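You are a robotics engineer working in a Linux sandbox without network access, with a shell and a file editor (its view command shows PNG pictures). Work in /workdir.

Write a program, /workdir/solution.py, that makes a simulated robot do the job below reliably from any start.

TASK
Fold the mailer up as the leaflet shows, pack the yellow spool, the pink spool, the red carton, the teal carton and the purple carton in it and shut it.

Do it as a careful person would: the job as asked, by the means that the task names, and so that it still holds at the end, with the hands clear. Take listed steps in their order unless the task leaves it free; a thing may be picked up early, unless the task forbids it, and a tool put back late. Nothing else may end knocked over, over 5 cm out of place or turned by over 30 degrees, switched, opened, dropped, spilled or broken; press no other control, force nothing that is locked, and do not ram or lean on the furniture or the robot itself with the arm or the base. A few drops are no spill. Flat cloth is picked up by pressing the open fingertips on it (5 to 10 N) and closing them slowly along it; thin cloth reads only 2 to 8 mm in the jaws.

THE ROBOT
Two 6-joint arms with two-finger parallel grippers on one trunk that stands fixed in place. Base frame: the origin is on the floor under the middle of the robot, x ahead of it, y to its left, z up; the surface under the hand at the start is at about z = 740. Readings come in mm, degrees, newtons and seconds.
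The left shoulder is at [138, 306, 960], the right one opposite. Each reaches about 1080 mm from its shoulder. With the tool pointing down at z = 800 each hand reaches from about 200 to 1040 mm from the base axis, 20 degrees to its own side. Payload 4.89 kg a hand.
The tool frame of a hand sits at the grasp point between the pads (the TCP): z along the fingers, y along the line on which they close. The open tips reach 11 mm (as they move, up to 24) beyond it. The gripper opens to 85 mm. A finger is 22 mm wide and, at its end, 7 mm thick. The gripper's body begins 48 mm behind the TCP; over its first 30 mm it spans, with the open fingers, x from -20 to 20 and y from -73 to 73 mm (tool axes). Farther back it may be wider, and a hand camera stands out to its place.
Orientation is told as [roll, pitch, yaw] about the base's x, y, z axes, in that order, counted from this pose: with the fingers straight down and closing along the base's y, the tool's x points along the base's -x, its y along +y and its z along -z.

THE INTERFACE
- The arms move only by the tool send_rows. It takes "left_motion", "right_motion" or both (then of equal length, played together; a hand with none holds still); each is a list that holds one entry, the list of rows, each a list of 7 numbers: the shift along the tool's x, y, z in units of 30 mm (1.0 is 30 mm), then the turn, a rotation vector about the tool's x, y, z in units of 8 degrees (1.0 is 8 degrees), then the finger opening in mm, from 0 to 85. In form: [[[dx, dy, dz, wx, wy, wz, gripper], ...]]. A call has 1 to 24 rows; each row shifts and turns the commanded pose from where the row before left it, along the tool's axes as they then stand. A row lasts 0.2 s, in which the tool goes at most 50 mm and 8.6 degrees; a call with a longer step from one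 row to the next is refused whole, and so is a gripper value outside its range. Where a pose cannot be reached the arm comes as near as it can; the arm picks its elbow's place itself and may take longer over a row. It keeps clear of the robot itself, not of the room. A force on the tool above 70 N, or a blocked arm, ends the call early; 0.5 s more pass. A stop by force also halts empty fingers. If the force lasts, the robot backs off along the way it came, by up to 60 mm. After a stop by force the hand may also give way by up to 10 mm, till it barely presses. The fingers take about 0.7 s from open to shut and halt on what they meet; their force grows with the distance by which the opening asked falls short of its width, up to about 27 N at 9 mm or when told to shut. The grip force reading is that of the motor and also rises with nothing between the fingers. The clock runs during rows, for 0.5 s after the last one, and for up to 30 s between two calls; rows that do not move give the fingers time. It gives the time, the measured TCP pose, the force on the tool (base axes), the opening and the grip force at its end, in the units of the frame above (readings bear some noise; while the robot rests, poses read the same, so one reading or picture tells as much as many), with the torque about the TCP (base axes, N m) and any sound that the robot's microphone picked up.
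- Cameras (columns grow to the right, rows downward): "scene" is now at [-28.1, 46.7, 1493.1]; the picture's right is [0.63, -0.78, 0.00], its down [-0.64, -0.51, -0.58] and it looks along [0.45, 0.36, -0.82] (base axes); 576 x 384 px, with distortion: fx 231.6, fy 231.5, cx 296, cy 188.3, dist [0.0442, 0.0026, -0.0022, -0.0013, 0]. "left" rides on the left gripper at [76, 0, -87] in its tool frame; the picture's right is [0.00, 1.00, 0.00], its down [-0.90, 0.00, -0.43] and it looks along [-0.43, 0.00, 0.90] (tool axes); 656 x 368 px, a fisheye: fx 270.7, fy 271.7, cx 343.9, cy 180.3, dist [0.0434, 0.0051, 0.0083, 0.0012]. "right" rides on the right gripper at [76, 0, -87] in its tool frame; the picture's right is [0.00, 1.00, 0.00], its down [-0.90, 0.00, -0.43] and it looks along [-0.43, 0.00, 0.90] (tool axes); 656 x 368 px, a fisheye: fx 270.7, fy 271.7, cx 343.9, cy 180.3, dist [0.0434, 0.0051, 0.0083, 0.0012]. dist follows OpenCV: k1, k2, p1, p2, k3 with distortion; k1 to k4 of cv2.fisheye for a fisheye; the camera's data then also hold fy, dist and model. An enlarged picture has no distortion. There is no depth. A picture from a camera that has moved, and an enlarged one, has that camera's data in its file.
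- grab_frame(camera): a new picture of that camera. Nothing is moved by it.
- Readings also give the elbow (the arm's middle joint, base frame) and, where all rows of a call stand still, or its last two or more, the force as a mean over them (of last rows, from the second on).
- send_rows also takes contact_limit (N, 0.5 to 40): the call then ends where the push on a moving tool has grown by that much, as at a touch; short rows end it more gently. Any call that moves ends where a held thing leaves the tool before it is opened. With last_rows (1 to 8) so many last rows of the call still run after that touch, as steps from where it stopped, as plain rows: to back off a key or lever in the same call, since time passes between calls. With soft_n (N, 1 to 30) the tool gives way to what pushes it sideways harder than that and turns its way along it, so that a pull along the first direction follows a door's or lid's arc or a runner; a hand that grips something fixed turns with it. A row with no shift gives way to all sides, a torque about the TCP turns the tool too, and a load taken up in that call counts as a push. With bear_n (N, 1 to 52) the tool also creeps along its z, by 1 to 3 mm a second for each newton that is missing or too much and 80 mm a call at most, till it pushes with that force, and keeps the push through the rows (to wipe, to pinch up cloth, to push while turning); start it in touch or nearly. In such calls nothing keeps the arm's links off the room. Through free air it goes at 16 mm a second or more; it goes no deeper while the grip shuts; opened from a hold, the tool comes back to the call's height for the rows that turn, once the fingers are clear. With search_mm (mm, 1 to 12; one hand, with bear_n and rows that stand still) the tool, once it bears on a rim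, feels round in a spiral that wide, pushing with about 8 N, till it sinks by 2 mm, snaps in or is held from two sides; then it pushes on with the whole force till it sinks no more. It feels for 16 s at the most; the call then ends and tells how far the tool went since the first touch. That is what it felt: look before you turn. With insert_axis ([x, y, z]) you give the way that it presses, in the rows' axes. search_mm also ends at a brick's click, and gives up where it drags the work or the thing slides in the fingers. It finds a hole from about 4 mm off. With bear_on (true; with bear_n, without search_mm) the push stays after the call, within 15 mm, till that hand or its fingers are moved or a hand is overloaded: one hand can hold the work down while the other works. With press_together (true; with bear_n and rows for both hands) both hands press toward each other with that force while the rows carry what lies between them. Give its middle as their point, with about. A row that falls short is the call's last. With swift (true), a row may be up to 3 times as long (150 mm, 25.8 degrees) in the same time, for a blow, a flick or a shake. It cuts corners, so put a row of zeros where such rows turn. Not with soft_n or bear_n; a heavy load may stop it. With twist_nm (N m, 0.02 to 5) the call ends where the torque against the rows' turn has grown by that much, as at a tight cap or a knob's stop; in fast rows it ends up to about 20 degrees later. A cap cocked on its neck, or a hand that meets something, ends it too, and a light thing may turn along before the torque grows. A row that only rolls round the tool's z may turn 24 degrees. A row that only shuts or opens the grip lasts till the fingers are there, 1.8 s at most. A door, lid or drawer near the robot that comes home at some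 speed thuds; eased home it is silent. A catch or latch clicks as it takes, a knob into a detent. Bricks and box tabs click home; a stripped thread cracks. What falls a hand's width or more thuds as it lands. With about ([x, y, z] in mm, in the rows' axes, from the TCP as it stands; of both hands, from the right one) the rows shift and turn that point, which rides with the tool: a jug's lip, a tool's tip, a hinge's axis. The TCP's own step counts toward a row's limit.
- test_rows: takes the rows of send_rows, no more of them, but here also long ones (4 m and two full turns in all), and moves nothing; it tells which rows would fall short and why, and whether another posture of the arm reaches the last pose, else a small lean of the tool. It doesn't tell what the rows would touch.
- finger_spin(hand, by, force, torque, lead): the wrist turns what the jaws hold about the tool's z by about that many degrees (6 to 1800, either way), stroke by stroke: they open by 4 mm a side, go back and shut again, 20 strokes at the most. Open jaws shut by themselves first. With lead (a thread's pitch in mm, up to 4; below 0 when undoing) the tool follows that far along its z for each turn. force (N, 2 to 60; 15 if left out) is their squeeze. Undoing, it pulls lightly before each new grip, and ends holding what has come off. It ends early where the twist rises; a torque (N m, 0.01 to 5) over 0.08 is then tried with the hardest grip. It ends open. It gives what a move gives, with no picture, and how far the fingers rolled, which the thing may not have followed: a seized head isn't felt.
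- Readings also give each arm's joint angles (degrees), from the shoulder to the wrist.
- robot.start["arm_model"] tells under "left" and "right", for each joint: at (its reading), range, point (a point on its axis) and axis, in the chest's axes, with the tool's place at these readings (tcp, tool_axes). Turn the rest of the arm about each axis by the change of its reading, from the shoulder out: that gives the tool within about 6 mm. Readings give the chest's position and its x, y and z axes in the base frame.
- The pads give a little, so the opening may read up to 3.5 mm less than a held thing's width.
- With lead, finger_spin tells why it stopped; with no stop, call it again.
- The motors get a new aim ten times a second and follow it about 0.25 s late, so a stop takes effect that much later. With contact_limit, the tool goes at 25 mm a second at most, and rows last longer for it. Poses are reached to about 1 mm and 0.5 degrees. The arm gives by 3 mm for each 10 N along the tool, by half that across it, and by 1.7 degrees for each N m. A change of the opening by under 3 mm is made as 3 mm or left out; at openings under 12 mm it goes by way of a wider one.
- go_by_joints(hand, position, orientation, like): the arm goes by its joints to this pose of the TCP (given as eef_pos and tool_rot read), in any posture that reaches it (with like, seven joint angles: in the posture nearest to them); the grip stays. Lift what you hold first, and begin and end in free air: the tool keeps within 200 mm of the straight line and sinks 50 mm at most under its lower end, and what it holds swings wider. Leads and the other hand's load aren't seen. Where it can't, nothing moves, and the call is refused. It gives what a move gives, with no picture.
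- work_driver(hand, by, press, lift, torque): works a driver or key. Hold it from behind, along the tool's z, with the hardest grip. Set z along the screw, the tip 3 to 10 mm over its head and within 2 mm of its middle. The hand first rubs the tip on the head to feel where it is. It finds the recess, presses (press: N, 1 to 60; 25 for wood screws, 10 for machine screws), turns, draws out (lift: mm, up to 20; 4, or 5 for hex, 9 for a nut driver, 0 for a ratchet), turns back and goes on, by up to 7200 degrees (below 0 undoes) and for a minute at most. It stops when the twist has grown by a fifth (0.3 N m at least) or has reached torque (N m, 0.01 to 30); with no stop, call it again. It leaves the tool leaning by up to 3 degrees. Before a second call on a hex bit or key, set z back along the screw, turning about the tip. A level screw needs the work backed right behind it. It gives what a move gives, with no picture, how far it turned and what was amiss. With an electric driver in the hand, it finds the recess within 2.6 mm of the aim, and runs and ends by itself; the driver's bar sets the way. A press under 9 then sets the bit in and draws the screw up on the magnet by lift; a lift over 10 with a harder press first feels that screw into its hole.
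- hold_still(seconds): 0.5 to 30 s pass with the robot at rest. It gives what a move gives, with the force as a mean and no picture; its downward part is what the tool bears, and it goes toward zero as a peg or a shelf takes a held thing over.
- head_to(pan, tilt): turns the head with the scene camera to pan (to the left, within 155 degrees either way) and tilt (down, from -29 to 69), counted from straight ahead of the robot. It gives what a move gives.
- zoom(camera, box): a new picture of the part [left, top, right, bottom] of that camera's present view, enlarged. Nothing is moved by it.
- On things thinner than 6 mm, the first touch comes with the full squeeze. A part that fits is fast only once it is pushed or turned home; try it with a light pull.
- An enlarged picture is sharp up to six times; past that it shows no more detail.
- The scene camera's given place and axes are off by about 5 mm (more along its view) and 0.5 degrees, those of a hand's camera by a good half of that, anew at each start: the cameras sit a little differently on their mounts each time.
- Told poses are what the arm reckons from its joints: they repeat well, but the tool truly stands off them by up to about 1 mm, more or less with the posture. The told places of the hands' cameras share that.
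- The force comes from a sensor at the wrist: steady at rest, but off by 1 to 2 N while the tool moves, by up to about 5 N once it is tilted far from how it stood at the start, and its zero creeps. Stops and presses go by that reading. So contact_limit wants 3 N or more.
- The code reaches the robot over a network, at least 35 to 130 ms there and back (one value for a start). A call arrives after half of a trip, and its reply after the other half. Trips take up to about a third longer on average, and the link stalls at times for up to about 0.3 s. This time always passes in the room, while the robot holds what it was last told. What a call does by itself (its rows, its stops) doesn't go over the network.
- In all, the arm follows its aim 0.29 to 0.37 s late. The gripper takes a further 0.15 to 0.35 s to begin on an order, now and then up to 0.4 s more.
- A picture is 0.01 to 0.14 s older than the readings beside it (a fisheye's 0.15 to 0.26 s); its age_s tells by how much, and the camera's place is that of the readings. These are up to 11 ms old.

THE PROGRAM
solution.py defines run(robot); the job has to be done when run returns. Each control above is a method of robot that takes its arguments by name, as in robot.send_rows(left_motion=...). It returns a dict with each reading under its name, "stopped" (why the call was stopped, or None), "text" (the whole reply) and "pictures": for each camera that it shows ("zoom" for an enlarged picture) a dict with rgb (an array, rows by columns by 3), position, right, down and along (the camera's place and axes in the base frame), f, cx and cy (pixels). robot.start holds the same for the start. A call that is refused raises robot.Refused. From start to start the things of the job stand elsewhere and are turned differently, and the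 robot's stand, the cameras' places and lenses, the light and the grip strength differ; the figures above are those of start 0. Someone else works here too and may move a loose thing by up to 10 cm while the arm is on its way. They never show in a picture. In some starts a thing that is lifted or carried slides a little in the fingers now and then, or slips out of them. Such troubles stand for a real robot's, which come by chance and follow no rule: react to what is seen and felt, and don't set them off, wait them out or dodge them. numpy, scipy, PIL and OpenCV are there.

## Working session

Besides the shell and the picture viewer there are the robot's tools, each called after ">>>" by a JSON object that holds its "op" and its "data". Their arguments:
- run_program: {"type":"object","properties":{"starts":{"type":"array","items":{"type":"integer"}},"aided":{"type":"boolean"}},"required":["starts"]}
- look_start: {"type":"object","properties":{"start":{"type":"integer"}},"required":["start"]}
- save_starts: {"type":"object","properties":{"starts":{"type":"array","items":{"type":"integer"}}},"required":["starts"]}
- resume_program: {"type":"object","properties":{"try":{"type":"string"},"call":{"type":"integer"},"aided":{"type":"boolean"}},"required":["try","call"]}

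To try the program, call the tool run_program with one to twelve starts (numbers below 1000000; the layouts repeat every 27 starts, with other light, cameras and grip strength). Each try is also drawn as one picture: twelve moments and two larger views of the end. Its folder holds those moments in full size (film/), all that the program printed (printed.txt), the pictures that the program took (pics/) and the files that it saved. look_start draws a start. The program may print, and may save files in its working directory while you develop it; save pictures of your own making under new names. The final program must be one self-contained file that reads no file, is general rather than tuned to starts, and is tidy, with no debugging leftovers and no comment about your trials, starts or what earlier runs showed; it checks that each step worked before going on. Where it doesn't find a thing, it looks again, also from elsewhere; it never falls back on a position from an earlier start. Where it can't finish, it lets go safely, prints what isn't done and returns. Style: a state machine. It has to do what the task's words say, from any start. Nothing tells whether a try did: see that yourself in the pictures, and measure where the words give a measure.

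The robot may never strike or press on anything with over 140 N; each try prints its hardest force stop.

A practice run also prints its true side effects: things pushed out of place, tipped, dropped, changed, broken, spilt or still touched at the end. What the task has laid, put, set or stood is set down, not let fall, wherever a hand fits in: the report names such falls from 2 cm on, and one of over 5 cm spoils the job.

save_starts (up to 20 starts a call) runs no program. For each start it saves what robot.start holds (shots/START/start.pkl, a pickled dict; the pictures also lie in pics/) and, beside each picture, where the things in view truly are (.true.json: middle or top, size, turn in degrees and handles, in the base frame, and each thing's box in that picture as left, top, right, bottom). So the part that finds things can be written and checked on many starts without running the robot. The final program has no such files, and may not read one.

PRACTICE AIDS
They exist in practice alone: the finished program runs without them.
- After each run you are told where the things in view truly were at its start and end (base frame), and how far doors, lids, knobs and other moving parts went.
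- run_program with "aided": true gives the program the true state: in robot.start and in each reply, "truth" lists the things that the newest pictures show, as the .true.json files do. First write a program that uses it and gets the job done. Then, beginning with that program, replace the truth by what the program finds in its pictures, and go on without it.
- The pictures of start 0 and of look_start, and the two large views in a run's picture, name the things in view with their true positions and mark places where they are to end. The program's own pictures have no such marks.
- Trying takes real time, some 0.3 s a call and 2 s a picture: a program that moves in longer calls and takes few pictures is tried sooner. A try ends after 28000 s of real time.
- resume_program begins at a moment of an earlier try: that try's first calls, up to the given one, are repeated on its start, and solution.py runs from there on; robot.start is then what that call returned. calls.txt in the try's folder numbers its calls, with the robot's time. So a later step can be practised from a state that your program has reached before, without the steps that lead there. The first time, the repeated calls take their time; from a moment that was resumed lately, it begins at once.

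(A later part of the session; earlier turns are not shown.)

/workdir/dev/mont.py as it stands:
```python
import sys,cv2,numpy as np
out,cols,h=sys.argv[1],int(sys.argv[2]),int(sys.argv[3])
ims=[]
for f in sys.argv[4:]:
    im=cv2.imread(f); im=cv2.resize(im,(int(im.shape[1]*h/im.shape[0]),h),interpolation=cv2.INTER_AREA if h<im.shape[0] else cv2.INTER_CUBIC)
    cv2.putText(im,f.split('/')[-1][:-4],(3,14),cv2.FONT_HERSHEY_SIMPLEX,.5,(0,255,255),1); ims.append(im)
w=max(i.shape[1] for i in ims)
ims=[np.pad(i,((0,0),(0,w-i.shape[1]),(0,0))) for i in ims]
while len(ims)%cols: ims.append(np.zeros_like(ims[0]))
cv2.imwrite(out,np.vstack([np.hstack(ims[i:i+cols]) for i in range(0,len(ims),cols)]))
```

```bash
cd /workdir && dev/ends 074 300; ls runs/074_start5000 | head; ls runs/074_start5000/pics | tail -40; tail -150 runs/074_start5000/calls.txt | cut -c1-170 | head -100
```

```text
calls.txt
film
film.png
pics
printed.txt
solution.py
482_scene.json
482_scene.png
483_left.json
483_left.png
484_right.json
484_right.png
486_left.json
486_left.png
488_left.json
488_left.png
490_left.json
490_left.png
492_left.json
492_left.png
493_zoom.json
493_zoom.png
494_left.json
494_left.png
497_zoom.json
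497_zoom.png
498_left.json
498_left.png
499_scene.json
499_scene.png
500_left.json
500_left.png
501_right.json
501_right.png
504_left.json
504_left.png
506_left.json
506_left.png
508_left.json
508_left.png
510_left.json
510_left.png
511_zoom.json
511_zoom.png
512_left.json
512_left.png
323 566.8 s send_rows
324 570.0 s send_rows
325 574.2 s send_rows
326 574.3 s zoom
327 574.5 s grab_frame
328 574.6 s grab_frame
329 576.5 s send_rows
330 578.3 s send_rows
331 579.6 s send_rows
332 582.4 s send_rows
333 587.2 s send_rows
334 590.8 s hold_still
335 593.4 s send_rows
336 595.6 s send_rows
337 596.8 s send_rows
338 598.0 s send_rows
339 598.1 s zoom
340 598.2 s grab_frame
341 598.4 s grab_frame
342 604.1 s send_rows
343 608.1 s send_rows
344 608.2 s grab_frame
345 610.7 s send_rows
346 610.8 s grab_frame
347 612.1 s send_rows
348 614.0 s send_rows
349 616.4 s send_rows
350 617.4 s send_rows
351 621.8 s send_rows
352 621.9 s zoom
353 622.1 s grab_frame
354 623.5 s send_rows
355 626.7 s send_rows
356 628.7 s send_rows
357 630.7 s send_rows
358 630.8 s grab_frame
359 636.8 s send_rows
360 638.7 s send_rows
361 638.9 s grab_frame
362 641.2 s send_rows
363 641.3 s grab_frame
364 642.6 s send_rows
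365 644.4 s send_rows
366 647.0 s send_rows
367 648.0 s send_rows
368 652.6 s send_rows
369 652.7 s zoom
370 652.8 s grab_frame
371 654.3 s send_rows
372 657.5 s send_rows
373 659.7 s send_rows
374 661.7 s send_rows
375 661.8 s grab_frame
376 666.5 s send_rows
377 671.3 s send_rows
378 671.4 s grab_frame
379 673.8 s send_rows
380 673.9 s grab_frame
381 676.4 s send_rows
382 679.6 s send_rows
383 679.7 s zoom
384 679.9 s grab_frame
385 680.5 s grab_frame
386 680.6 s grab_frame
387 680.8 s grab_frame
388 687.8 s send_rows
389 692.9 s send_rows
390 693.0 s grab_frame
391 696.6 s send_rows
392 696.7 s grab_frame
393 700.1 s send_rows
394 700.2 s grab_frame
395 706.6 s send_rows
396 706.7 s grab_frame
397 706.9 s zoom
398 707.1 s grab_frame
399 715.5 s send_rows
400 717.7 s send_rows
401 717.8 s zoom
402 718.0 s grab_frame
403 718.6 s grab_frame
404 718.8 s grab_frame
405 718.9 s grab_frame
406 721.5 s send_rows
407 725.0 s send_rows
408 725.2 s grab_frame
409 727.4 s send_rows
410 727.5 s grab_frame
411 730.9 s send_rows
412 731.0 s grab_frame
413 736.5 s send_rows
414 736.7 s grab_frame
415 736.9 s zoom
416 737.0 s grab_frame
417 745.6 s send_rows
418 747.8 s send_rows
419 747.9 s zoom
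420 748.1 s grab_frame
421 748.7 s grab_frame
422 748.9 s grab_frame
```

View /tmp/m.png

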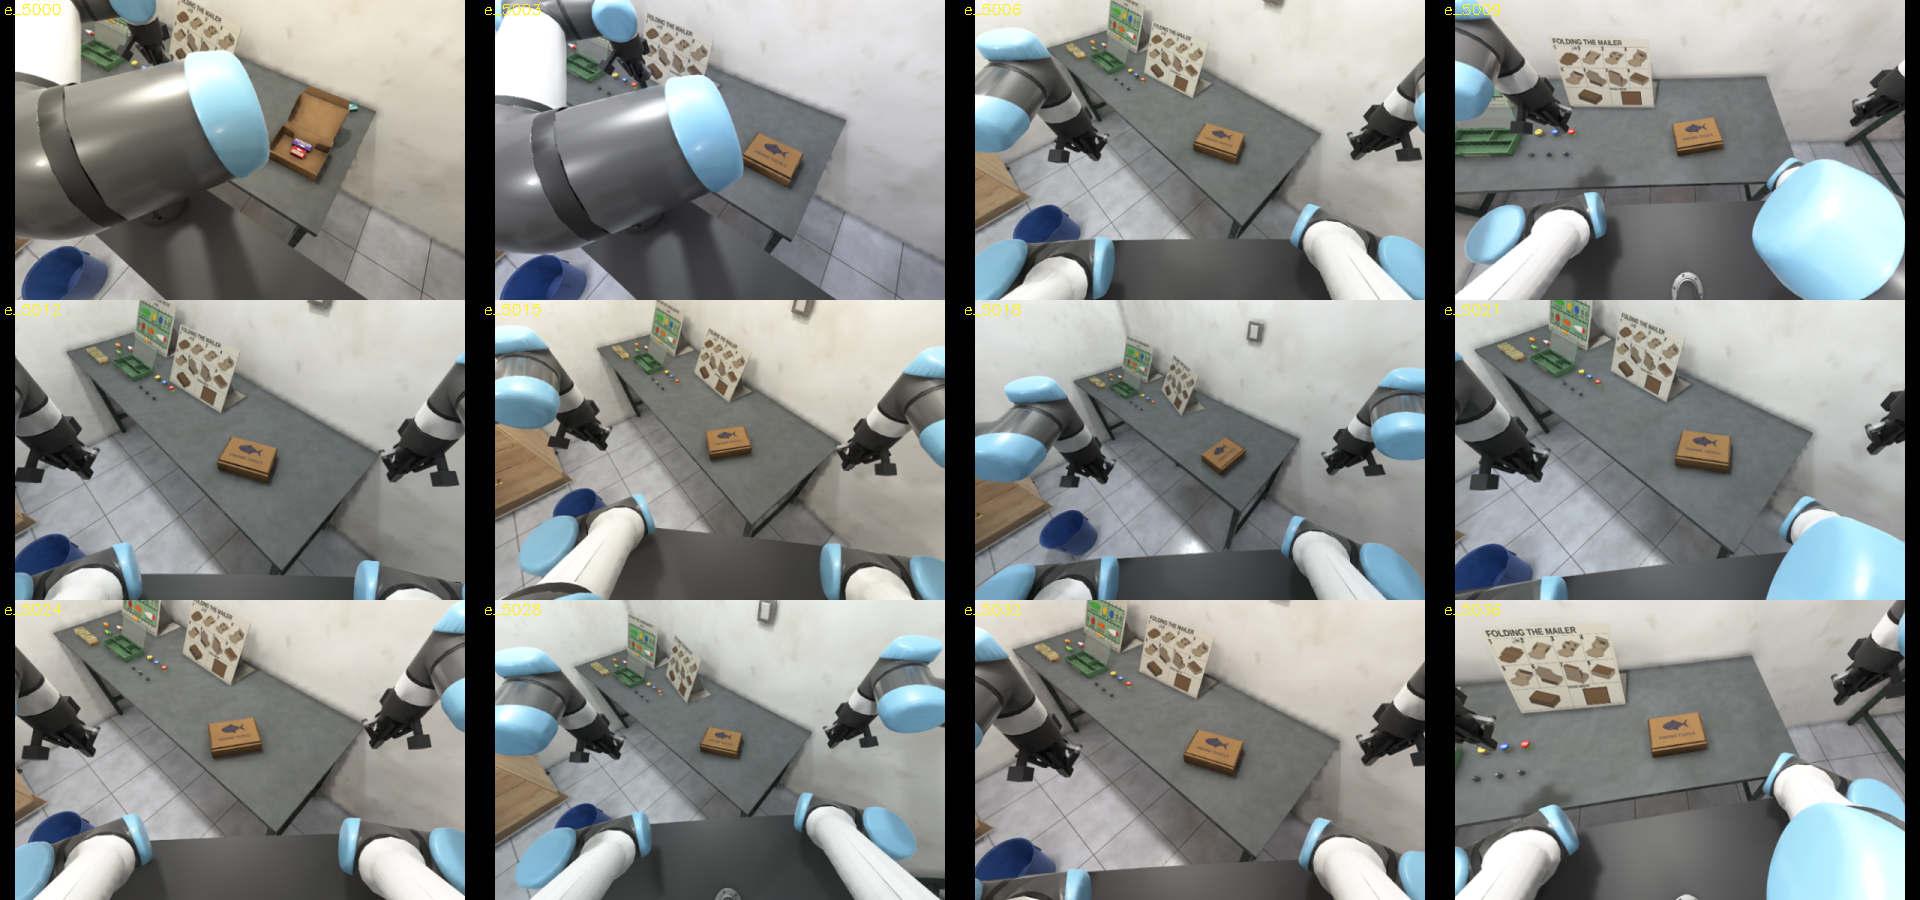

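View /workdir/runs/074_start5000/film.png

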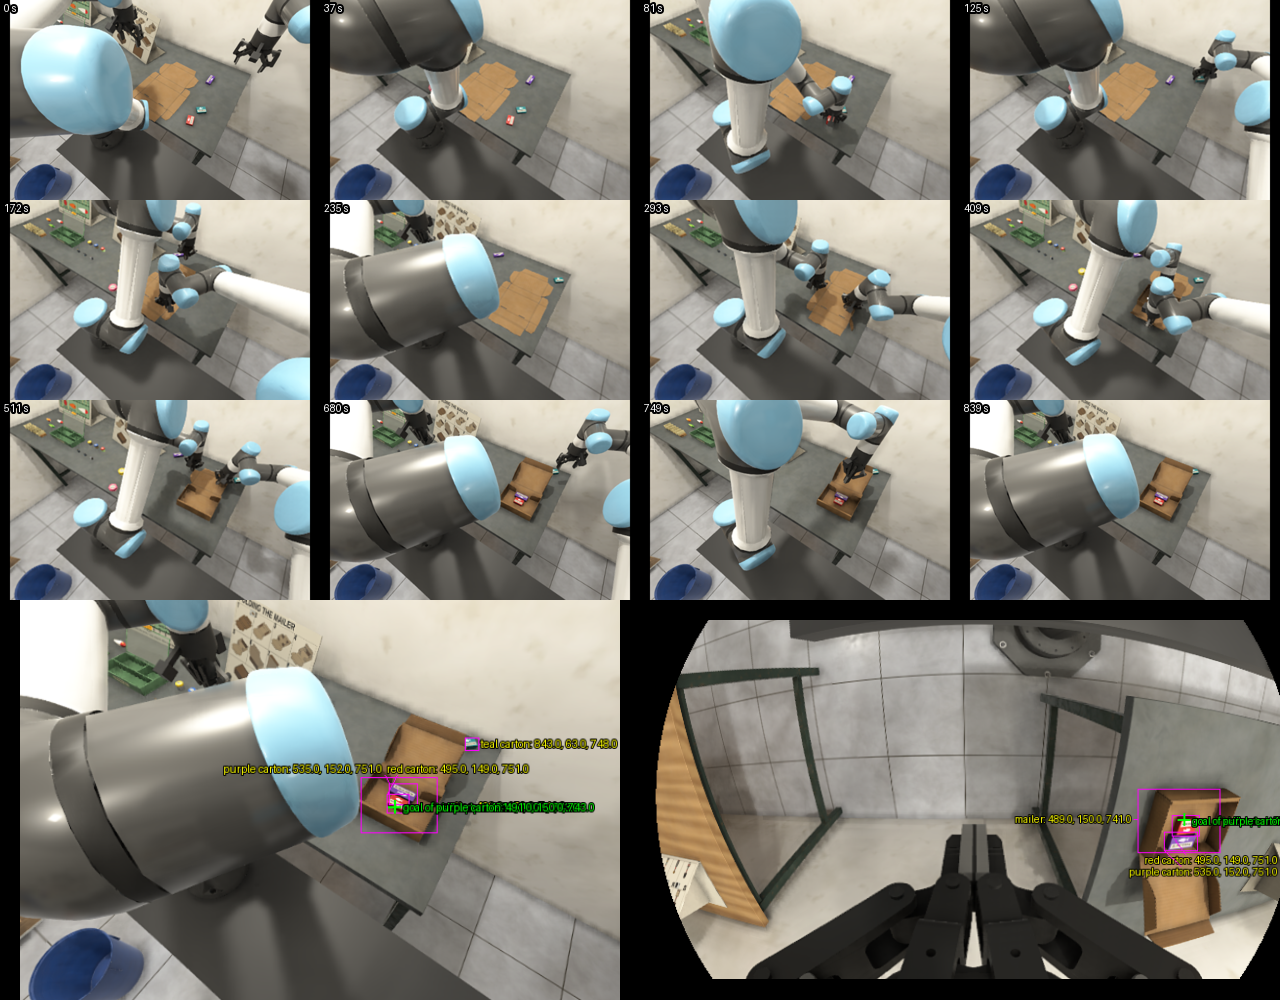

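```bash
cd /workdir && ls runs/074_start5000/pics | grep png | sed -n '/^39/,/^44/p' | tr '\n' ' '; cat dev/pic; cat dev/res; cat dev/log.py
```

```text
392_zoom.png 393_left.png 399_left.png 402_left.png 404_left.png 410_zoom.png 411_left.png 416_left.png 420_right.png 422_right.png 425_zoom.png 426_right.png 427_scene.png 428_left.png 429_right.png 432_left.png 434_left.png 436_left.png 438_left.png 439_zoom.png 440_left.png #!/usr/bin/env python3
# pic RUN START CALL... : files of the pictures taken at or after these calls
import sys,glob,os
R=f'/workdir/runs/{sys.argv[1]}_start{sys.argv[2]}/'
calls=[l.split() for l in open(R+'calls.txt')]
pics=sorted((f for f in glob.glob(R+'pics/*.png') if not os.path.basename(f).startswith('000')),key=lambda f:int(os.path.basename(f).split('_')[0]))
idx=[int(c[0]) for c in calls if c[-1] in('zoom','grab_frame','head_to')][-len(pics):]
for c in sys.argv[3:]: print(next(p for i,p in zip(idx,pics) if i>=int(c)))
#!/usr/bin/env python3
# res RUN START CALL [RUN START CALL ...] [extra.py]: build a resume version of solution.py (chooses the snapshot by the hands' places)
import sys,pickle,base64,zlib,subprocess
args=[a for a in sys.argv[1:] if not a.endswith('.py')]; extra=[a for a in sys.argv[1:] if a.endswith('.py')]
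S=[]
for run,start,call in zip(args[::3],args[1::3],args[2::3]):
    call=int(call); sn=pickle.load(open(f'/workdir/runs/{run}_start{start}/snaps.pkl','rb'))
    if call not in sn: print(run,start,{k:pickle.loads(v)[0] for k,v in sn.items()}); sys.exit()
    S.append((call,base64.b64encode(zlib.compress(sn[call]))))
open('/workdir/dev/r_.py','w').write(f'''
import base64,zlib
_SS={S!r}
def _resume(robot):
    r=Rig(robot); bl=[(c,zlib.decompress(base64.b64decode(b))) for c,b in _SS]
    c,b=min(bl,key=lambda cb:sum(np.linalg.norm(_pk.loads(cb[1])[3][h][0]-r.aim[h].tip) for h in HANDS))
    return _restore(robot,b,c)
def run(robot):
    J,state=_resume(robot); J.run(state)
''')
subprocess.run(['/workdir/dev/build','dev/log.py','dev/r_.py',*extra])


# ---- dev logging
import time as _time
np.set_printoptions(suppress=True,precision=1,linewidth=220)
_T={}; _F=open('log.txt','w'); _J=[None]; _N=[0]
def _log(*a): print(*a,file=_F,flush=True)
def _ab(n): return ''.join(w[0] for w in n.split()[1:]) if n!='mailer lid' else 'lid'
def _truth(L):
    fresh=[t for t in L.get('truth',[])]
    for t in fresh: _T[t['name']]=t
    return ' '.join(f"{_ab(t['name'])}={t['now']:.0f}" for t in sorted(fresh,key=lambda t:t['name']) if 'now' in t and t['name'].startswith('mailer') and abs(t['now'])>1.5)
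_call=Rig.call
def _c(self,control,**a):
    L=_call(self,control,**a); _N[0]+=1; s=_truth(L); J=_J[0]
    if control=='send_rows' and J.pose is not None:
        f=Frame(J.pose); o=[]
        for h in HANDS:
            if h+'_motion' in a:
                ax=from_rpy(L[h+'_tool_rot']); o.append(f"{h[0]}{f.local(L[h+'_eef_pos']+ax@TIP)} F{(L[h+'_ft_force']-self.unloaded[h])@f.axes} w{L[h+'_gripper_width']}")
        ex=[l[:70]+l[70:][-70:]*('reach' in l) for l in L['text'].split('\n') if not l.startswith(('time_s','left_','right_','chest','head pan','left joints','right joints','stops so far'))]
        import sys; fr=sys._getframe(1); names=[]
        while fr: 
            if fr.f_code.co_name not in('play','_pl','go','_w','run','<module>','travel','grip') and fr.f_globals is globals(): names.append(f'{fr.f_code.co_name}:{fr.f_lineno}')
            fr=fr.f_back
        _log(' ',_N[0],L['time_s'],names[0] if names else '',*o,'|',s,*ex,L.get('heard') or '')
    return L
Rig.call=_c
def _wrap(name):
    f=getattr(Job,name)
    def _w(self,*a,**k):
        _J[0]=self
        if name not in('locate','travel'): _log('##',name,*[x for x in a if isinstance(x,str)],'call',_N[0],'t',self.rig.readings['time_s'],'cpu',round(_time.process_time()))
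        try: r=f(self,*a,**k)
        except Failed as e: _log('!! FAILED',name,e); raise
        m=_T.get('mailer')
        if name in('locate','calibrate'):
            _log('  @',name,self.pose,'err',m and np.array([*(self.pose[:2]-m['centre'][:2]),wrap(self.pose[2]-m['yaw'])]),'tilt',m and m['tilt'],'share',_S[0],'|',' '.join(f"{_ab(n)}={t['now']:.0f}" for n,t in sorted(_T.items()) if 'now' in t and n.startswith('mailer') and abs(t['now'])>1.5))
        if name=='calibrate': _log('   errors',*self.rig.errors.values())
        if name in('survey','pick','put_aside','pack_item'):
            _log('   items',*[f"{n.split()[0]}{p}"+(f"e{p[:2]-_T[n]['centre'][:2]}" if n in _T else '') for n,p in self.items.items() if name=='survey' or any(n is x or (isinstance(x,str) and n==x) for x in a) or (name=='pack_item' and n in self.packed)])
        if name=='survey':
            import pickle; pickle.dump((self.rig.room.__dict__|{'bench':self.rig.room.bench.__dict__},self.pose,self.items),open('room.pkl','wb'))
        return r
    setattr(Job,name,_w)
for _n in('survey','arrange','fold_side','fold_ears','fold_front','crease_wing','crease_flap','fold_back','pack_item','shut_lid','locate','calibrate','pick','put_aside','slide','search_item','recover','lay_flat','draw_clear','check_contents'): _wrap(_n)
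_fi=fit_item
def fit_item(view,name,near,floor=0.0):
    r=_fi(view,name,near,floor); import sys
    if sys._getframe(1).f_code.co_name!='find_item': _log('   fit',name,view.camera,r[0],round(r[1],2),r[0][:2]-_T[name]['centre'][:2] if name in _T else '')
    return r
_ff=fit_fallen
def fit_fallen(views,name,*a):
    r=_ff(views,name,*a); _log('   fallen',name,r[0],round(azimuth(r[1][:,0])),round(math.degrees(math.acos(min(1,abs(r[1][2,2]))))),'truth',_T.get(name)); return r
_S=[0]; _fit=fit_mailer
def fit_mailer(*a,**k):
    r=_fit(*a,**k); _S[0]=round(r[2],2); return r
import pickle as _pk
_SN={}
def _snap(J,name):
    r=J.rig
    if r.room is None or J.places is None: return
    d={k:v for k,v in J.__dict__.items() if k not in('rig','handlers','held','steps')}
    _SN[_N[0]]=_pk.dumps((name,d,r.errors,{h:tuple(p) for h,p in r.aim.items()},r.unloaded,{h:tuple(p) for h,p in r.parked.items()},r.room.bench.__dict__,r.room.depth,np.packbits(r.room.bare)))
    _pk.dump(_SN,open('snaps.pkl','wb'))
def _ws(name):
    f=getattr(Job,name)
    def _w(self): _snap(self,name); return f(self)
    _w.__name__=name
    setattr(Job,name,_w)
for _n in('arrange','fold_side','fold_ears','fold_front','crease_wing','crease_flap','fold_back','pack_item','shut_lid'): _ws(_n)
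def _restore(robot,blob,call):
    name,d,err,aim,unl,parked,bench,depth,bare=_pk.loads(blob)
    J=Job(robot); _J[0]=J; _N[0]=call; J.__dict__.update(d); J.tries=collections.Counter(J.tries); J.packed={n:p if len(p)==3 else J.on_mailer(J.items[n]) for n,p in J.packed.items()}; r=J.rig; r.errors.update(err); r.unloaded=unl
    r.aim={h:r.measured(h,p[2]) for h,p in aim.items()}; r.parked={h:Pose(*p) for h,p in parked.items()}
    b=Frame(); b.__dict__.update(bench); r.room=Room(b,depth); r.room.bare=np.unpackbits(bare)[:r.room.bare.size].reshape(r.room.bare.shape)>0; r.room.learn([],[])
    r.look('scene')
    return J,next(s for s,h in J.handlers.items() if h.__name__==name)
```

```bash
cd /workdir && cat src/c_view.py src/e_find.py | sed -n 1,360p
```

```text
# ---------------------------------------------------------------- pictures

class View:
    """One picture with its camera, and a mask of the pixels that the robot does not hide."""

    def __init__(self, picture, camera, mount, readings, errors):
        self.camera, self.mount, self.errors, self.lens = camera, mount, errors, picture
        self.rgb = np.asarray(picture["rgb"], np.float32)
        self.told_position = np.array(picture["position"], float)
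        self.told_axes = np.array([picture[k] for k in ("right", "down", "along")], float)
        self.white = np.ones(3)
        self.clear = np.ones(self.rgb.shape[:2], np.uint8)
        for hand in HANDS:
            self.hide(hand, readings)

    def placement(self):
        error = self.errors[self.camera]
        turn = spin(self.mount @ error[3:], 1)
        return self.told_position + self.mount @ error[:3], self.told_axes @ turn.T

    def project(self, points):
        position, axes = self.placement()
        x, y, z = np.moveaxis((points - position) @ axes.T, -1, 0)
        lens, k = self.lens, self.lens.get("dist")
        if lens.get("model") == "fisheye":
            r = np.hypot(x, y) + 1e-9
            t = np.minimum(np.arctan2(r, z), 1.5)
            scale = t * np.polyval([*k[::-1], 1], t * t) / r
            u, v = x * scale, y * scale
        else:
            u, v = np.clip(np.stack([x, y]) / np.maximum(z, 1e-3), -3, 3)
            if k is not None:
                r2 = u * u + v * v
                scale = 1 + r2 * (k[0] + r2 * (k[1] + r2 * k[4]))
                u, v = (u * scale + 2 * k[2] * u * v + k[3] * (r2 + 2 * u * u),
                        v * scale + 2 * k[3] * u * v + k[2] * (r2 + 2 * v * v))
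        return np.stack([u * lens["f"] + lens["cx"], v * lens.get("fy", lens["f"]) + lens["cy"]], -1)

    def hide(self, hand, readings):
        tcp, axes = vec(*readings[f"{hand}_eef_pos"]), from_rpy(readings[f"{hand}_tool_rot"])
        opening = float(np.clip(readings[f"{hand}_gripper_width"], 0, 85))
        balls = arm_balls(hand, tcp, axes, opening)[2]
        if hand == self.camera:
            balls = balls[:11]
            centre = (round(self.lens["cx"]), round(self.lens["cy"]))
            self.clear &= cv2.circle(np.zeros_like(self.clear), centre, round(self.lens["f"] * 1.15), 1, -1)
        position, looking = self.placement()
        ring = np.linspace(0, 2 * np.pi, 12, endpoint=False)[:, None]
        for *centre, radius in balls:
            ray = centre - position
            if ray @ looking[2] > 0.2 * np.linalg.norm(ray):
                a = np.cross(ray, looking[0])
                b = np.cross(ray, a)
                circle = np.cos(ring) * a / np.linalg.norm(a) + np.sin(ring) * b / np.linalg.norm(b)
                outline = self.project(centre + circle * (radius * 1.2 + (2 if radius < 60 else 15)))
                cv2.fillPoly(self.clear, [np.round(outline).astype(np.int32)], 0)

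    def sample(self, image, pixels):
        flat = pixels.reshape(-1, pixels.shape[-2], 2).astype(np.float32)
        values = cv2.remap(image, flat[..., 0], flat[..., 1], cv2.INTER_LINEAR)
        return values.reshape(pixels.shape[:-1] + image.shape[2:])

    def seen(self, pixels):
        return self.sample(self.clear.astype(np.float32), pixels) > 0.99

    def balance(self, points):
        """Takes the colour of the bench, which most of these points show, as grey."""
        pixels = self.project(points)
        colours = self.sample(self.rgb, pixels)[self.seen(pixels)]
        for spread in (0.38, 0.2):
            tints = colours / self.white
            grey = colours[np.ptp(tints, axis=1) < spread * tints.max(1)]
            if len(grey) > 20:
                self.white = np.median(grey, 0)

    def colours(self):
        """The picture in units of the bench's grey."""
        return cv2.GaussianBlur(self.rgb, (0, 0), 0.6) / self.white.astype(np.float32)


def brownness(colours):
    """About 1 on the card, in light or shade, and 0 on the bench."""
    r, b = colours[..., 0], colours[..., 2]
    return (r - b) / (r + b + 0.15) / 0.28


def is_card(colours):
    r, g, b = np.moveaxis(colours, -1, 0)
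    return (brownness(colours) > 0.45) & (g - b > 0.3 * (r - b)) & (g - b < 0.8 * (r - b))


# ---------------------------------------------------------------- finding things

MAP_CELL = 4
MAP = grid(np.arange(100, 1300, MAP_CELL), np.arange(-900, 1000, MAP_CELL), BENCH_Z)
SURROUNDINGS = grid(range(-260, 260, 10), range(-190, 330, 10))
SQUARE = grid(range(-70, 71), range(-70, 71))
ITEM_HEIGHT = 17
ITEMS = {  # length, width, range of hue
    "yellow spool": (50, 50, (42, 70)),
    "pink spool": (50, 50, (-40, -7)),
    "red carton": (52, 36, (-7, 17)),
    "teal carton": (52, 36, (160, 205)),
    "purple carton": (75, 32, (245, 295)),
}


def stamp(shapes, cell, radius):
    """Draws outlines, given in mm around the middle, into a square image."""
    n = int(radius / cell)
    image = np.zeros((2 * n + 1, 2 * n + 1), np.float32)
    for outline in shapes:
        cv2.fillPoly(image, [np.round((outline[:, :2] / cell + n) * 8).astype(np.int32)], 1, shift=3)
    return image


def correlate(image, kernel):
    return cv2.filter2D(image.astype(np.float32), -1, kernel, borderType=cv2.BORDER_CONSTANT)


def best_place(total):
    index = np.unravel_index(total.argmax(), total.shape)
    return total[index], index


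def outlines(pose, angles):
    """The corners of each panel, in the base frame."""
    return [np.array([(*p, THICK / 2) for p in PANELS[name][3]]) @ turn.T + shift
            for name, (turn, shift) in place_panels(pose, angles).items()]


def search_mailer(view, angles, near, yaws):
    """Looks for the mailer all over the map. Returns its pose and how well that fits, up to 1."""
    pixels, eye = view.project(MAP), view.placement()[0]
    score = np.where(is_card(view.sample(view.colours(), pixels)), 1, -1) * view.seen(pixels)
    guesses = []
    for yaw in yaws:
        cast = [eye + (corners - eye) * (eye[2] - BENCH_Z) / (eye[2] - corners[:, 2:]) - (*near[:2], 0)
                for corners in outlines((*near[:2], yaw), angles)]
        total, index = best_place(correlate(score, stamp(cast, MAP_CELL, 400)))
        guesses.append((total, vec(*MAP[index][:2], yaw)))
    guesses.sort(key=lambda guess: -guess[0])
    best = guesses[0][1]
    fits = []
    for guess in [best] + [pose for _, pose in guesses if abs(wrap(pose[2] - best[2])) > 150][:1]:
        view.balance(Frame(guess).point(SURROUNDINGS))
        fits.append(fit_mailer([view], guess, angles, reaches=(14, 8, 5)))
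    pose, _, share = max(fits, key=lambda fit: fit[2])
    return pose, share


def item_outline(name, yaw):
    length, width, _ = ITEMS[name]
    if length == width:
        return np.array([heading(a) * length / 2 for a in range(0, 360, 20)])
    corners = vec([1, 1, 0], [-1, 1, 0], [-1, -1, 0], [1, -1, 0]) * (length / 2, width / 2, 0) @ spin(Z, yaw).T
    return np.concatenate(np.linspace(corners, np.roll(corners, -1, 0), 4, endpoint=False, axis=1))


def has_hue(colours, name, tint=0.11):
    hue, saturation, value = np.moveaxis(cv2.cvtColor(colours, cv2.COLOR_RGB2HSV), -1, 0)
    low, high = ITEMS[name][2]
    return ((hue - low) % 360 < high - low) & (saturation > 0.12) & (saturation * value > tint)


def filled_out(mask):
    """The convex hulls of a mask's larger parts, which take in the labels on a thing."""
    hulls = np.zeros(mask.shape, np.uint8)
    joined = ndimage.binary_closing(ndimage.binary_opening(mask, np.ones((3, 3))), np.ones((3, 3)), iterations=8)
    for contour in cv2.findContours(joined.astype(np.uint8), cv2.RETR_EXTERNAL, cv2.CHAIN_APPROX_SIMPLE)[0]:
        if cv2.contourArea(contour) > 150:
            cv2.fillConvexPoly(hulls, cv2.convexHull(contour), 1)
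    return hulls > 0


def item_evidence(view, name, top, in_box):
    """A level square around a point, in cells of 1 mm: how much each cell looks like a thing's top and like its side.

    Also gives the cells that look like any part of the thing, and those that have at least a trace of its colour.
    """
    pixels = view.project(top + SQUARE)
    colours, seen = view.sample(view.colours(), pixels), view.seen(pixels)
    own = has_hue(colours, name)
    others = np.any([filled_out(has_hue(colours, other)) for other in ITEMS if other != name], 0)
    light = colours.max(-1)
    ground = np.maximum(ndimage.grey_opening(light, (55, 55)), np.percentile(np.where(seen, light, 1), 55))
    pale = (light > (1.15 if in_box else 1.22 * ground + 0.05)) & ~is_card(colours) & ~others
    score = np.select([own, filled_out(own & seen), pale], [1, 0.8, 0.6], -0.8) * seen
    side_score = np.where(others | is_card(colours), np.maximum(score, 0), score)
    return score, side_score, (own | pale) & seen, has_hue(colours, name, 0.08) & seen


def fit_item(view, name, near, floor=0.0):
    """Fits the silhouette of a thing that lies flat to the picture. Returns its pose and how well it fits, up to 1."""
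    top = vec(*near[:2], BENCH_Z + floor + ITEM_HEIGHT)
    score, side_score, alike, tinted = item_evidence(view, name, top, floor > 0)
    eye = view.placement()[0] - top
    shrink = eye[2] / (eye[2] + ITEM_HEIGHT)
    best = None
    for yaw in range(0, 180, 180 if ITEMS[name][0] == ITEMS[name][1] else 4):
        outline = item_outline(name, yaw)
        both = np.concatenate([outline, eye + (outline - eye) * shrink])[:, :2].astype(np.float32)
        kernel = stamp([cv2.convexHull(both)[:, 0]], 1, 68)
        whole, face = (cv2.GaussianBlur(shape, (0, 0), 2) for shape in (kernel, stamp([outline], 1, 68)))
        total, index = best_place(correlate(score, face) + correlate(side_score, whole - face))
        if best is None or total > best[0]:
            best = total, index, yaw, kernel
    total, index, yaw, kernel = best
    impulse = np.zeros(score.shape, np.float32)
    impulse[index] = 1
    inside = correlate(impulse, kernel[::-1, ::-1].copy()) > 0.5
    around = ndimage.binary_dilation(inside, iterations=12) & ~ndimage.binary_dilation(inside, iterations=4)
    quality = (total / kernel.sum() - alike[around].mean()) * min(1, tinted[inside].mean() / 0.15)
    return vec(*(top + SQUARE[index])[:2], yaw), quality


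def fit_fallen(views, name, near, in_box):
    """Fits a thing that may stand or lean to pictures from different sides. Returns its middle and its axes."""
    top, evidence = vec(*near[:2], BENCH_Z + ITEM_HEIGHT), []
    solid = np.concatenate([item_outline(name, 0) + Z * ITEM_HEIGHT * half for half in (-0.5, 0.5)])
    for view in views:
        score, side_score, _, _ = item_evidence(view, name, top, in_box)
        evidence.append((view.placement()[0] - top, cv2.GaussianBlur(0.4 * score + 0.6 * side_score, (0, 0), 1)))

    def placed(x, y, lowest, yaw, roll=0, pitch=0):
        axes = spin((roll, pitch, 0), 1) @ spin(Z, yaw)
        return vec(x, y, lowest - (solid @ axes[2]).min() - ITEM_HEIGHT), axes

    def cost(values):
        middle, axes = placed(*values)
        corners, total = middle + solid @ axes.T, 0
        for eye, score in evidence:
            cast = (eye + (corners - eye) * eye[2] / (eye[2] - corners[:, 2:]))[:, :2].astype(np.float32)
            total -= (stamp([cv2.convexHull(cast)[:, 0]], 1, len(score) // 2) * score).sum()
        return total

    fits = []
    for yaw, (lowest, tilts, favour) in itertools.product((0, 90), ((4, [], 1.03), (45, [(-95, 95)] * 2, 1))):
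        fit = optimize.differential_evolution(cost, [(-40, 40), (-40, 40), (0, lowest), (yaw - 55, yaw + 55), *tilts],
                                              popsize=10, maxiter=150, tol=0.003, polish=False, seed=0)
        fits.append((fit.fun * favour, placed(*fit.x)))
    middle, axes = min(fits, key=first)[1]
    return top + middle, axes


def find_item(view, name, allowed):
    """The best match for a thing among the map's allowed cells: its pose and how well it fits."""
    pixels = view.project(MAP + Z * ITEM_HEIGHT)
    own = has_hue(view.sample(view.colours(), pixels), name, 0.08) & view.seen(pixels) & allowed
    amount = cv2.blur(own.astype(np.float32), (13, 13))
    fits = [(None, 0.0)]
    for _ in range(4):
        index = np.unravel_index(amount.argmax(), amount.shape)
        if amount[index] < 0.04:
            break
        fits.append(fit_item(view, name, MAP[index]))
        cv2.circle(amount, (int(index[1]), int(index[0])), 14, 0, -1)
    return max(fits, key=second)


def edge_strength(view, brightness, lines, normal):
    """The typical rise in brightness across each line of points, toward the normal."""
    near, far = view.project(lines - normal * 4), view.project(lines + normal * 4)
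    seen = view.seen(near) & view.seen(far)
    rise = np.clip(view.sample(brightness, far) - view.sample(brightness, near), -0.3, 0.3)
    return (rise * seen).sum(-1) / (seen.sum(-1) + 0.3 * seen.shape[-1])


def find_bench(view, pose):
    """A frame at the bench's front right corner (x to the right, y to the wall), and the bench's depth."""
    middle = Frame(pose).point((0, 60, 0))
    brightness = np.log(view.colours()[..., 2] + np.float32(0.1))

    def strongest(yaw, across, along, turned=False):
        axes = spin(Z, yaw)[:, [1, 0, 2] if turned else [0, 1, 2]]
        rises = edge_strength(view, brightness, middle + grid(along, across) @ axes.T, axes[:, 1])
        return rises.max(), across[rises.argmax()]

    lengthwise, outward = np.arange(-250, 350, 8), np.arange(120, 560, 2)
    yaw = max(np.arange(-170, -10, 1.0), key=lambda a: strongest(a, outward, lengthwise)[0])
    yaw = max(yaw + np.arange(-1, 1.1, 0.25), key=lambda a: strongest(a, outward, lengthwise)[0])
    back = strongest(yaw, outward, lengthwise)[1]
    right = strongest(yaw, np.arange(200, 700, 2), np.arange(back - 550, back - 20, 5), turned=True)[1]
    front = strongest(yaw, np.arange(back - 900, back - 450, 2), np.arange(right - 600, right, 5))[1]
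    return Frame((*(middle + spin(Z, yaw) @ (right, front, 0))[:2], yaw)), back - front


def map_mask(shapes):
    """The map's cells inside these outlines."""
    mask = np.zeros(MAP.shape[:2], np.uint8)
    for outline in shapes:
        cells = (outline[:, :2] - MAP[0, 0, :2]) / MAP_CELL
        cv2.fillPoly(mask, [np.round(cells * 8).astype(np.int32)], 1, shift=3)
    return mask > 0


def distance_map(mask):
    """Each cell's distance from the nearest cell of the mask."""
    return ndimage.distance_transform_edt(~mask) * MAP_CELL if mask.any() else np.full(mask.shape, 1e3)


def on_map(values, points):
    cells = np.round((points[..., :2] - MAP[0, 0, :2]) / MAP_CELL).astype(int)
    return values[np.clip(cells[..., 1], 0, MAP.shape[0] - 1), np.clip(cells[..., 0], 0, MAP.shape[1] - 1)]


def footprint(name, pose):
    return vec(*pose[:2], BENCH_Z) + item_outline(name, pose[2])


class Room:
    """The bench, the wall behind it and whatever stands on it that is no part of the job."""

    def __init__(self, bench, depth):
        self.bench, self.depth = bench, depth
        self.top = self.inset(MAP) > 0
        self.bare = np.zeros(MAP.shape[:2], bool)
        self.tall = self.low = np.full(MAP.shape[:2], 1e3)

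    def inset(self, points):
        """How far points lie inside the bench's edges."""
        x, y, _ = np.moveaxis(self.bench.local(points), -1, 0)
        return np.minimum(np.minimum(-x, y), self.depth - y)

    def learn(self, views, known):
        """Whatever is not known and no picture shows as bare bench is an obstacle; the large ones count as tall."""
        self.bare |= distance_map(map_mask(known)) < 22
        for view in views:
            pixels = view.project(MAP)
            colours = view.sample(view.colours(), pixels)
            light = colours.max(-1)
            self.bare |= view.seen(pixels) & (np.ptp(colours, axis=-1) < 0.14 * light) & (abs(light - 0.85) < 0.4)
        taken = ndimage.binary_opening(~self.bare & (self.inset(MAP) > 16), iterations=1)
        labels, count = ndimage.label(ndimage.binary_closing(taken, iterations=2))
        areas = np.bincount(labels.ravel(), minlength=count + 1) * MAP_CELL ** 2
        self.tall = distance_map(ndimage.binary_fill_holes((labels > 0) & (areas[labels] > 9000)))
        self.low = np.minimum(self.tall, distance_map((labels > 0) & (areas[labels] > 250)))

    def clearance(self, balls):
        """The least distance of an arm's spheres from the wall, the obstacles and the robot's trunk."""
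        centres, height = balls[..., :3], balls[..., 2] - BENCH_Z
        distances = (self.depth - 25 - self.bench.local(centres)[..., 1],
                     np.hypot(on_map(self.tall, centres), np.maximum(height - 270, 0)),
                     np.hypot(on_map(self.low, centres), np.maximum(height - 35, 0)),
                     np.hypot(np.maximum(centres[..., 0] - 150, 0), np.maximum(height - 65, 0)))
        return (np.min(distances, 0) - balls[..., 3])[..., :-7].min(-1)
```

```bash
cd /workdir && python3 dev/mont.py /tmp/m.png 2 400 $(dev/pic 074 5000 378 380 385 390 392 394) 
```

```text
(no output)
```

View /tmp/m.png

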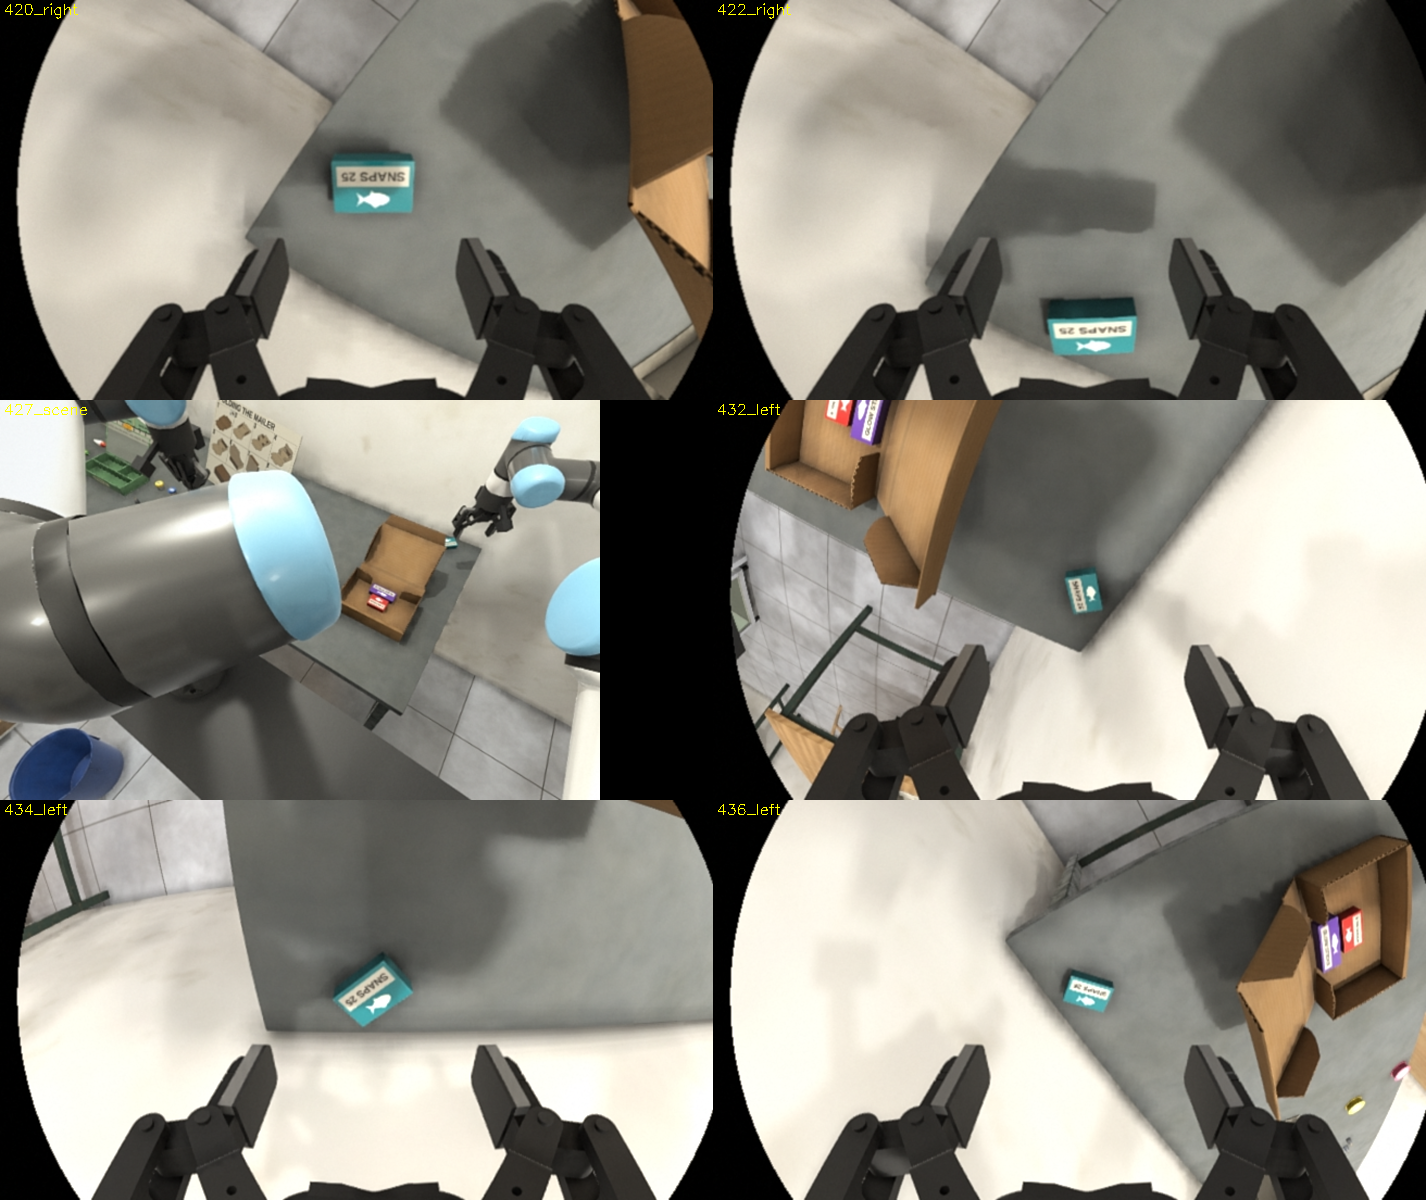

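```bash
cd /workdir && cat src/a_base.py src/b_arm.py
```

```text
"""Folds a card mailer, packs five things into it and shuts it.

Lengths are in mm, angles in degrees, forces in N. The mailer's own frame has its origin on the bench
under the middle of the base panel, x to the mailer's right and y toward the lid.
"""
import collections
import contextlib
import enum
import itertools
import math
import operator
import re

import cv2
import numpy as np
from scipy import ndimage, optimize
from scipy.spatial import cKDTree
from scipy.spatial.transform import Rotation

BENCH_Z = 740.0
HANDS = ("left", "right")
CAMERAS = ("scene", *HANDS)
OTHER = {"left": "right", "right": "left"}


class Failed(Exception):
    """A step did not work."""


class OutOfReach(Failed):
    """An arm fell short of a pose."""


# ---------------------------------------------------------------- geometry

def vec(*values):
    return np.array(values, float)


X, Y, Z = np.eye(3)
first, second = operator.itemgetter(0), operator.itemgetter(1)


def sin(angle):
    return math.sin(math.radians(angle))


def cos(angle):
    return math.cos(math.radians(angle))


def wrap(angle):
    return (angle + 180) % 360 - 180


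def heading(angle):
    return vec(cos(angle), sin(angle), 0)


def azimuth(v):
    return math.degrees(math.atan2(v[1], v[0]))


def spin(axis, angle):
    return Rotation.from_rotvec(np.radians(angle) * np.asarray(axis, float)).as_matrix()


def grid(xs, ys, z=0.0):
    gx, gy = np.meshgrid(xs, ys)
    return np.stack([gx, gy, np.full(gx.shape, z)], -1)


def from_rpy(rpy):
    return Rotation.from_euler("xyz", rpy, degrees=True).as_matrix() @ np.diag([-1.0, 1.0, -1.0])


def tool(camera, lean=0, toward=0):
    """Tool axes, fingers down: the camera's side faces one azimuth and the hand leans toward another."""
    return spin(heading(toward + 90), lean) @ from_rpy([0, 0, camera - 180])


class Frame:
    """Axes standing on the bench. With mirror=-1, x is reversed and the two hands swap their parts."""

    def __init__(self, pose=(0, 0, 0), mirror=1):
        self.origin = vec(pose[0], pose[1], BENCH_Z)
        self.axes = spin(Z, pose[2]) * vec(mirror, 1, 1)
        self.mirror = mirror
        self.left, self.right = HANDS[::mirror]

    def point(self, p):
        return self.origin + np.asarray(p, float) @ self.axes.T

    def local(self, p):
        return (np.asarray(p, float) - self.origin) @ self.axes

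    def tool(self, axes):
        return self.axes @ axes * vec(1, self.mirror, 1)


# ---------------------------------------------------------------- the mailer

THICK = 3.0
SIDE_X, SIDE_LEN = 101.5, 48.2
EAR_Y = 68.2
WALL_Y, WALL_LEN, TOP_LEN, INNER_LEN = 71.5, 48.0, 7.0, 45.5
LID_LEN, FLAP_LEN = 133.1, 40.4
WING_X, WING_LEN = 96.8, 41.2
FLAP_Y = WALL_Y + WALL_LEN + LID_LEN
SIGN = {"left": -1, "right": 1}


def both_halves(half):
    return half + [(-x, y) for x, y in reversed(half)]


def make_panels():
    """Each panel's parent, a point on its crease, its direction away from the crease and its flat outline."""
    panels = {
        "base": (None, (0, 0), (0, 1), both_halves([(101.5, -71.5), (101.5, 71.5)])),
        "front wall": ("base", (0, -71.5), (0, -1), both_halves([(103, -120), (103, -71.5)])),
        "wall top": ("front wall", (0, -119.5), (0, -1), both_halves([(100, -126.5), (100, -119.5)])),
        "inner wall": ("wall top", (0, -126.5), (0, -1), both_halves(
            [(39, -172.3), (41, -175.3), (71, -175.3), (73, -172.3), (96, -172.3), (99, -126.5)])),
        "back wall": ("base", (0, 71.5), (0, 1), both_halves([(103, 71.5), (103, 120)])),
        "lid": ("back wall", (0, 119.5), (0, 1), both_halves([(98, 119.5), (98, 252.6)])),
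        "flap": ("lid", (0, 252.6), (0, 1), both_halves([(93, 252.6), (81, 293)])),
    }
    for side, s in SIGN.items():
        def placed(outline):
            return [(s * x, y) for x, y in outline][::s]
        panels[f"{side} side"] = ("base", (s * 101.5, 0), (s, 0), placed(
            [(101.5, -68.2), (149.7, -68.2), (149.7, 68.2), (101.5, 68.2)]))
        panels[f"{side} front ear"] = (f"{side} side", (0, -68.2), (0, -1), placed(
            [(104, -128.3), (137.8, -128.3), (147.8, -108), (147.8, -68.2), (104, -68.2)]))
        panels[f"{side} back ear"] = (f"{side} side", (0, 68.2), (0, 1), placed(
            [(104, 68.2), (147.8, 68.2), (147.8, 103.5), (138, 123.5), (104, 123.5)]))
        panels[f"{side} wing"] = ("lid", (s * 96.8, 0), (s, 0), placed(
            [(96.8, 124.8), (106, 128.7), (117, 137.3), (126, 148), (137.4, 171), (137.4, 231.3), (96.8, 246.3)]))
    return panels


PANELS = make_panels()


def panel_frames(angles):
    """The turn and shift that take each panel from the flat blank to its folded place."""
    frames = {"base": (np.eye(3), np.zeros(3))}
    for name, (parent, crease, out, _) in PANELS.items():
        if parent:
            turn, shift = frames[parent]
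            fold, pivot = spin(vec(out[1], -out[0], 0), angles.get(name, 0)), vec(*crease, THICK / 2)
            frames[name] = (turn @ fold, shift + turn @ (pivot - fold @ pivot))
    return frames


def rim(name, gap):
    """Points along a panel's flat outline, with the outline's direction at each."""
    corners = np.array([(*p, 0) for p in PANELS[name][3]], float)
    points, along = [], []
    for a, b in zip(corners, np.roll(corners, -1, 0)):
        length = np.linalg.norm(b - a)
        count = max(1, round(length / gap))
        points += [a + (b - a) * (i + 0.5) / count for i in range(count)]
        along += [(b - a) / length] * count
    return np.array(points), np.array(along)


def surface(name, gap):
    """Points on and inside a panel's flat outline."""
    corners = np.array(PANELS[name][3], np.float32)
    (x0, y0), (x1, y1) = corners.min(0), corners.max(0)
    inside = [(x, y, 0) for x in np.arange(x0 + gap, x1, gap) for y in np.arange(y0 + gap, y1, gap)
              if cv2.pointPolygonTest(corners, (x, y), False) > 0]
    return np.concatenate([rim(name, gap)[0], np.reshape(inside, (-1, 3))])


SURFACES = {name: surface(name, 14) + Z * THICK / 2 for name in PANELS}


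def card_points(angles):
    """Points all over the mailer, in its own frame."""
    return np.concatenate([SURFACES[name] @ turn.T + shift for name, (turn, shift) in panel_frames(angles).items()])


# ---------------------------------------------------------------- the arms

TIP = vec(0, 0, 23.8)
HAND_BALLS = 17
JOINT_RANGE = vec([-170, 170], [-95, 112], [2, 164], [-66, 273], [-170, 170], [-175, 175])


def shoulder(hand):
    return vec(60, -420 * SIGN[hand], 960)


def tip_depth(opening):
    """How far the fingertips reach beyond the TCP."""
    return -33.1 + math.sqrt(57.2 ** 2 - (opening / 2 - 5.5) ** 2)


def dot(a, b):
    return (a * b).sum(-1)


def solve_arm(hand, tcp, axes):
    """Joint angles, spare reach and the points of the links, for any number of poses."""
    flip = vec(1, -SIGN[hand], 1)
    tcp, x, z = tcp * flip, axes[..., 0] * flip, axes[..., 2] * flip
    root, wrist3 = shoulder("left"), tcp - 242 * z
    d = wrist3 - root
    q1 = -np.arctan2(d[..., 1], d[..., 0]) - np.arcsin(np.minimum(134 / np.hypot(d[..., 0], d[..., 1]), 1))
    ahead = np.stack([np.cos(q1), -np.sin(q1), 0 * q1], -1)
    across = np.stack([np.sin(q1), np.cos(q1), 0 * q1], -1)
    link = np.cross(z, across)
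    link /= np.linalg.norm(link, axis=-1, keepdims=True)
    wrist2 = wrist3 - 100 * link
    u, v = dot(wrist2 - root, ahead), wrist2[..., 2] - root[2]
    q3 = np.arccos(np.clip((u * u + v * v - 425 ** 2 - 392 ** 2) / (2 * 425 * 392), -1, 1))
    q2 = np.arctan2(u, v) - np.arctan2(392 * np.sin(q3), 425 + 392 * np.cos(q3))
    q4 = q2 + q3 + np.pi / 2 - np.arctan2(dot(link, ahead), link[..., 2])
    q5 = np.arccos(-dot(z, across))
    q6 = np.arctan2(dot(np.cross(link, x), z), -dot(link, x))
    elbow = root + 425 * (ahead * np.sin(q2)[..., None] + Z * np.cos(q2)[..., None])
    points = (wrist3, wrist2, wrist2 + 127 * across, elbow - 7 * across, elbow - 138 * across, root - 138 * across)
    return np.degrees(np.stack([q1, q2, q3, q4, q5, q6], -1)), 817 - np.hypot(u, v), [p * flip for p in points]


def hand_balls(opening):
    """Spheres (x, y, z, radius) that fill the hand, in the tool's frame."""
    tip, knuckle = tip_depth(opening), 60 + 14 * opening / 85
    finger = [(opening / 2 + 4, tip - 11, 12), (opening / 2 + 7, tip - 32, 15),
              (knuckle * 0.4 + opening * 0.32, tip - 55, 17), (knuckle - 19, tip - 84 + opening / 4, 20),
              (20, -90, 27)]
    body = [(0, 0, -65, 24), (0, 0, -118, 42), (0, 0, -155, 42), (0, 0, -195, 42),
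            (80, 0, -102, 30), (45, 0, -120, 22), (-38, 0, -105, 28)]
    return np.array([(0, s * y, z, r) for y, z, r in finger for s in (1, -1)] + body)


def arm_balls(hand, tcp, axes, opening):
    """Joint angles, spare reach and the spheres that fill hand and arm."""
    joints, spare, (wrist3, wrist2, wrist1, elbow2, elbow1, top) = solve_arm(hand, tcp, axes)
    own = hand_balls(opening)
    centres, radii = [tcp[..., None, :] + own[:, :3] @ np.swapaxes(axes, -1, -2)], [own[:, 3]]
    for a, b, places, radius in ((tcp, wrist3, (1, 1.12), 44), (wrist3, wrist2, (0.5, 1, 1.15), 44),
                                 (wrist2, wrist1, (-0.15, 0.5, 1, 1.12), 44),
                                 (wrist1, elbow2, np.linspace(0.12, 1, 7), 50),
                                 (elbow1, top, np.linspace(0, 1, 7), 65)):
        t = np.array(places)[:, None]
        centres.append(a[..., None, :] * (1 - t) + b[..., None, :] * t)
        radii.append(np.full(len(t), radius))
    centres = np.concatenate(centres, -2)
    radii = np.broadcast_to(np.concatenate(radii)[:, None], centres.shape[:-1] + (1,))
    return joints, spare, np.concatenate([centres, radii], -1)


def ball_gap(a, b):
    apart = np.linalg.norm(a[..., :, None, :3] - b[..., None, :, :3], axis=-1)
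    return (apart - a[..., :, None, 3] - b[..., None, :, 3]).min((-1, -2))


def joint_room(joints):
    return np.minimum(joints - JOINT_RANGE[:, 0], JOINT_RANGE[:, 1] - joints).min(-1)
```

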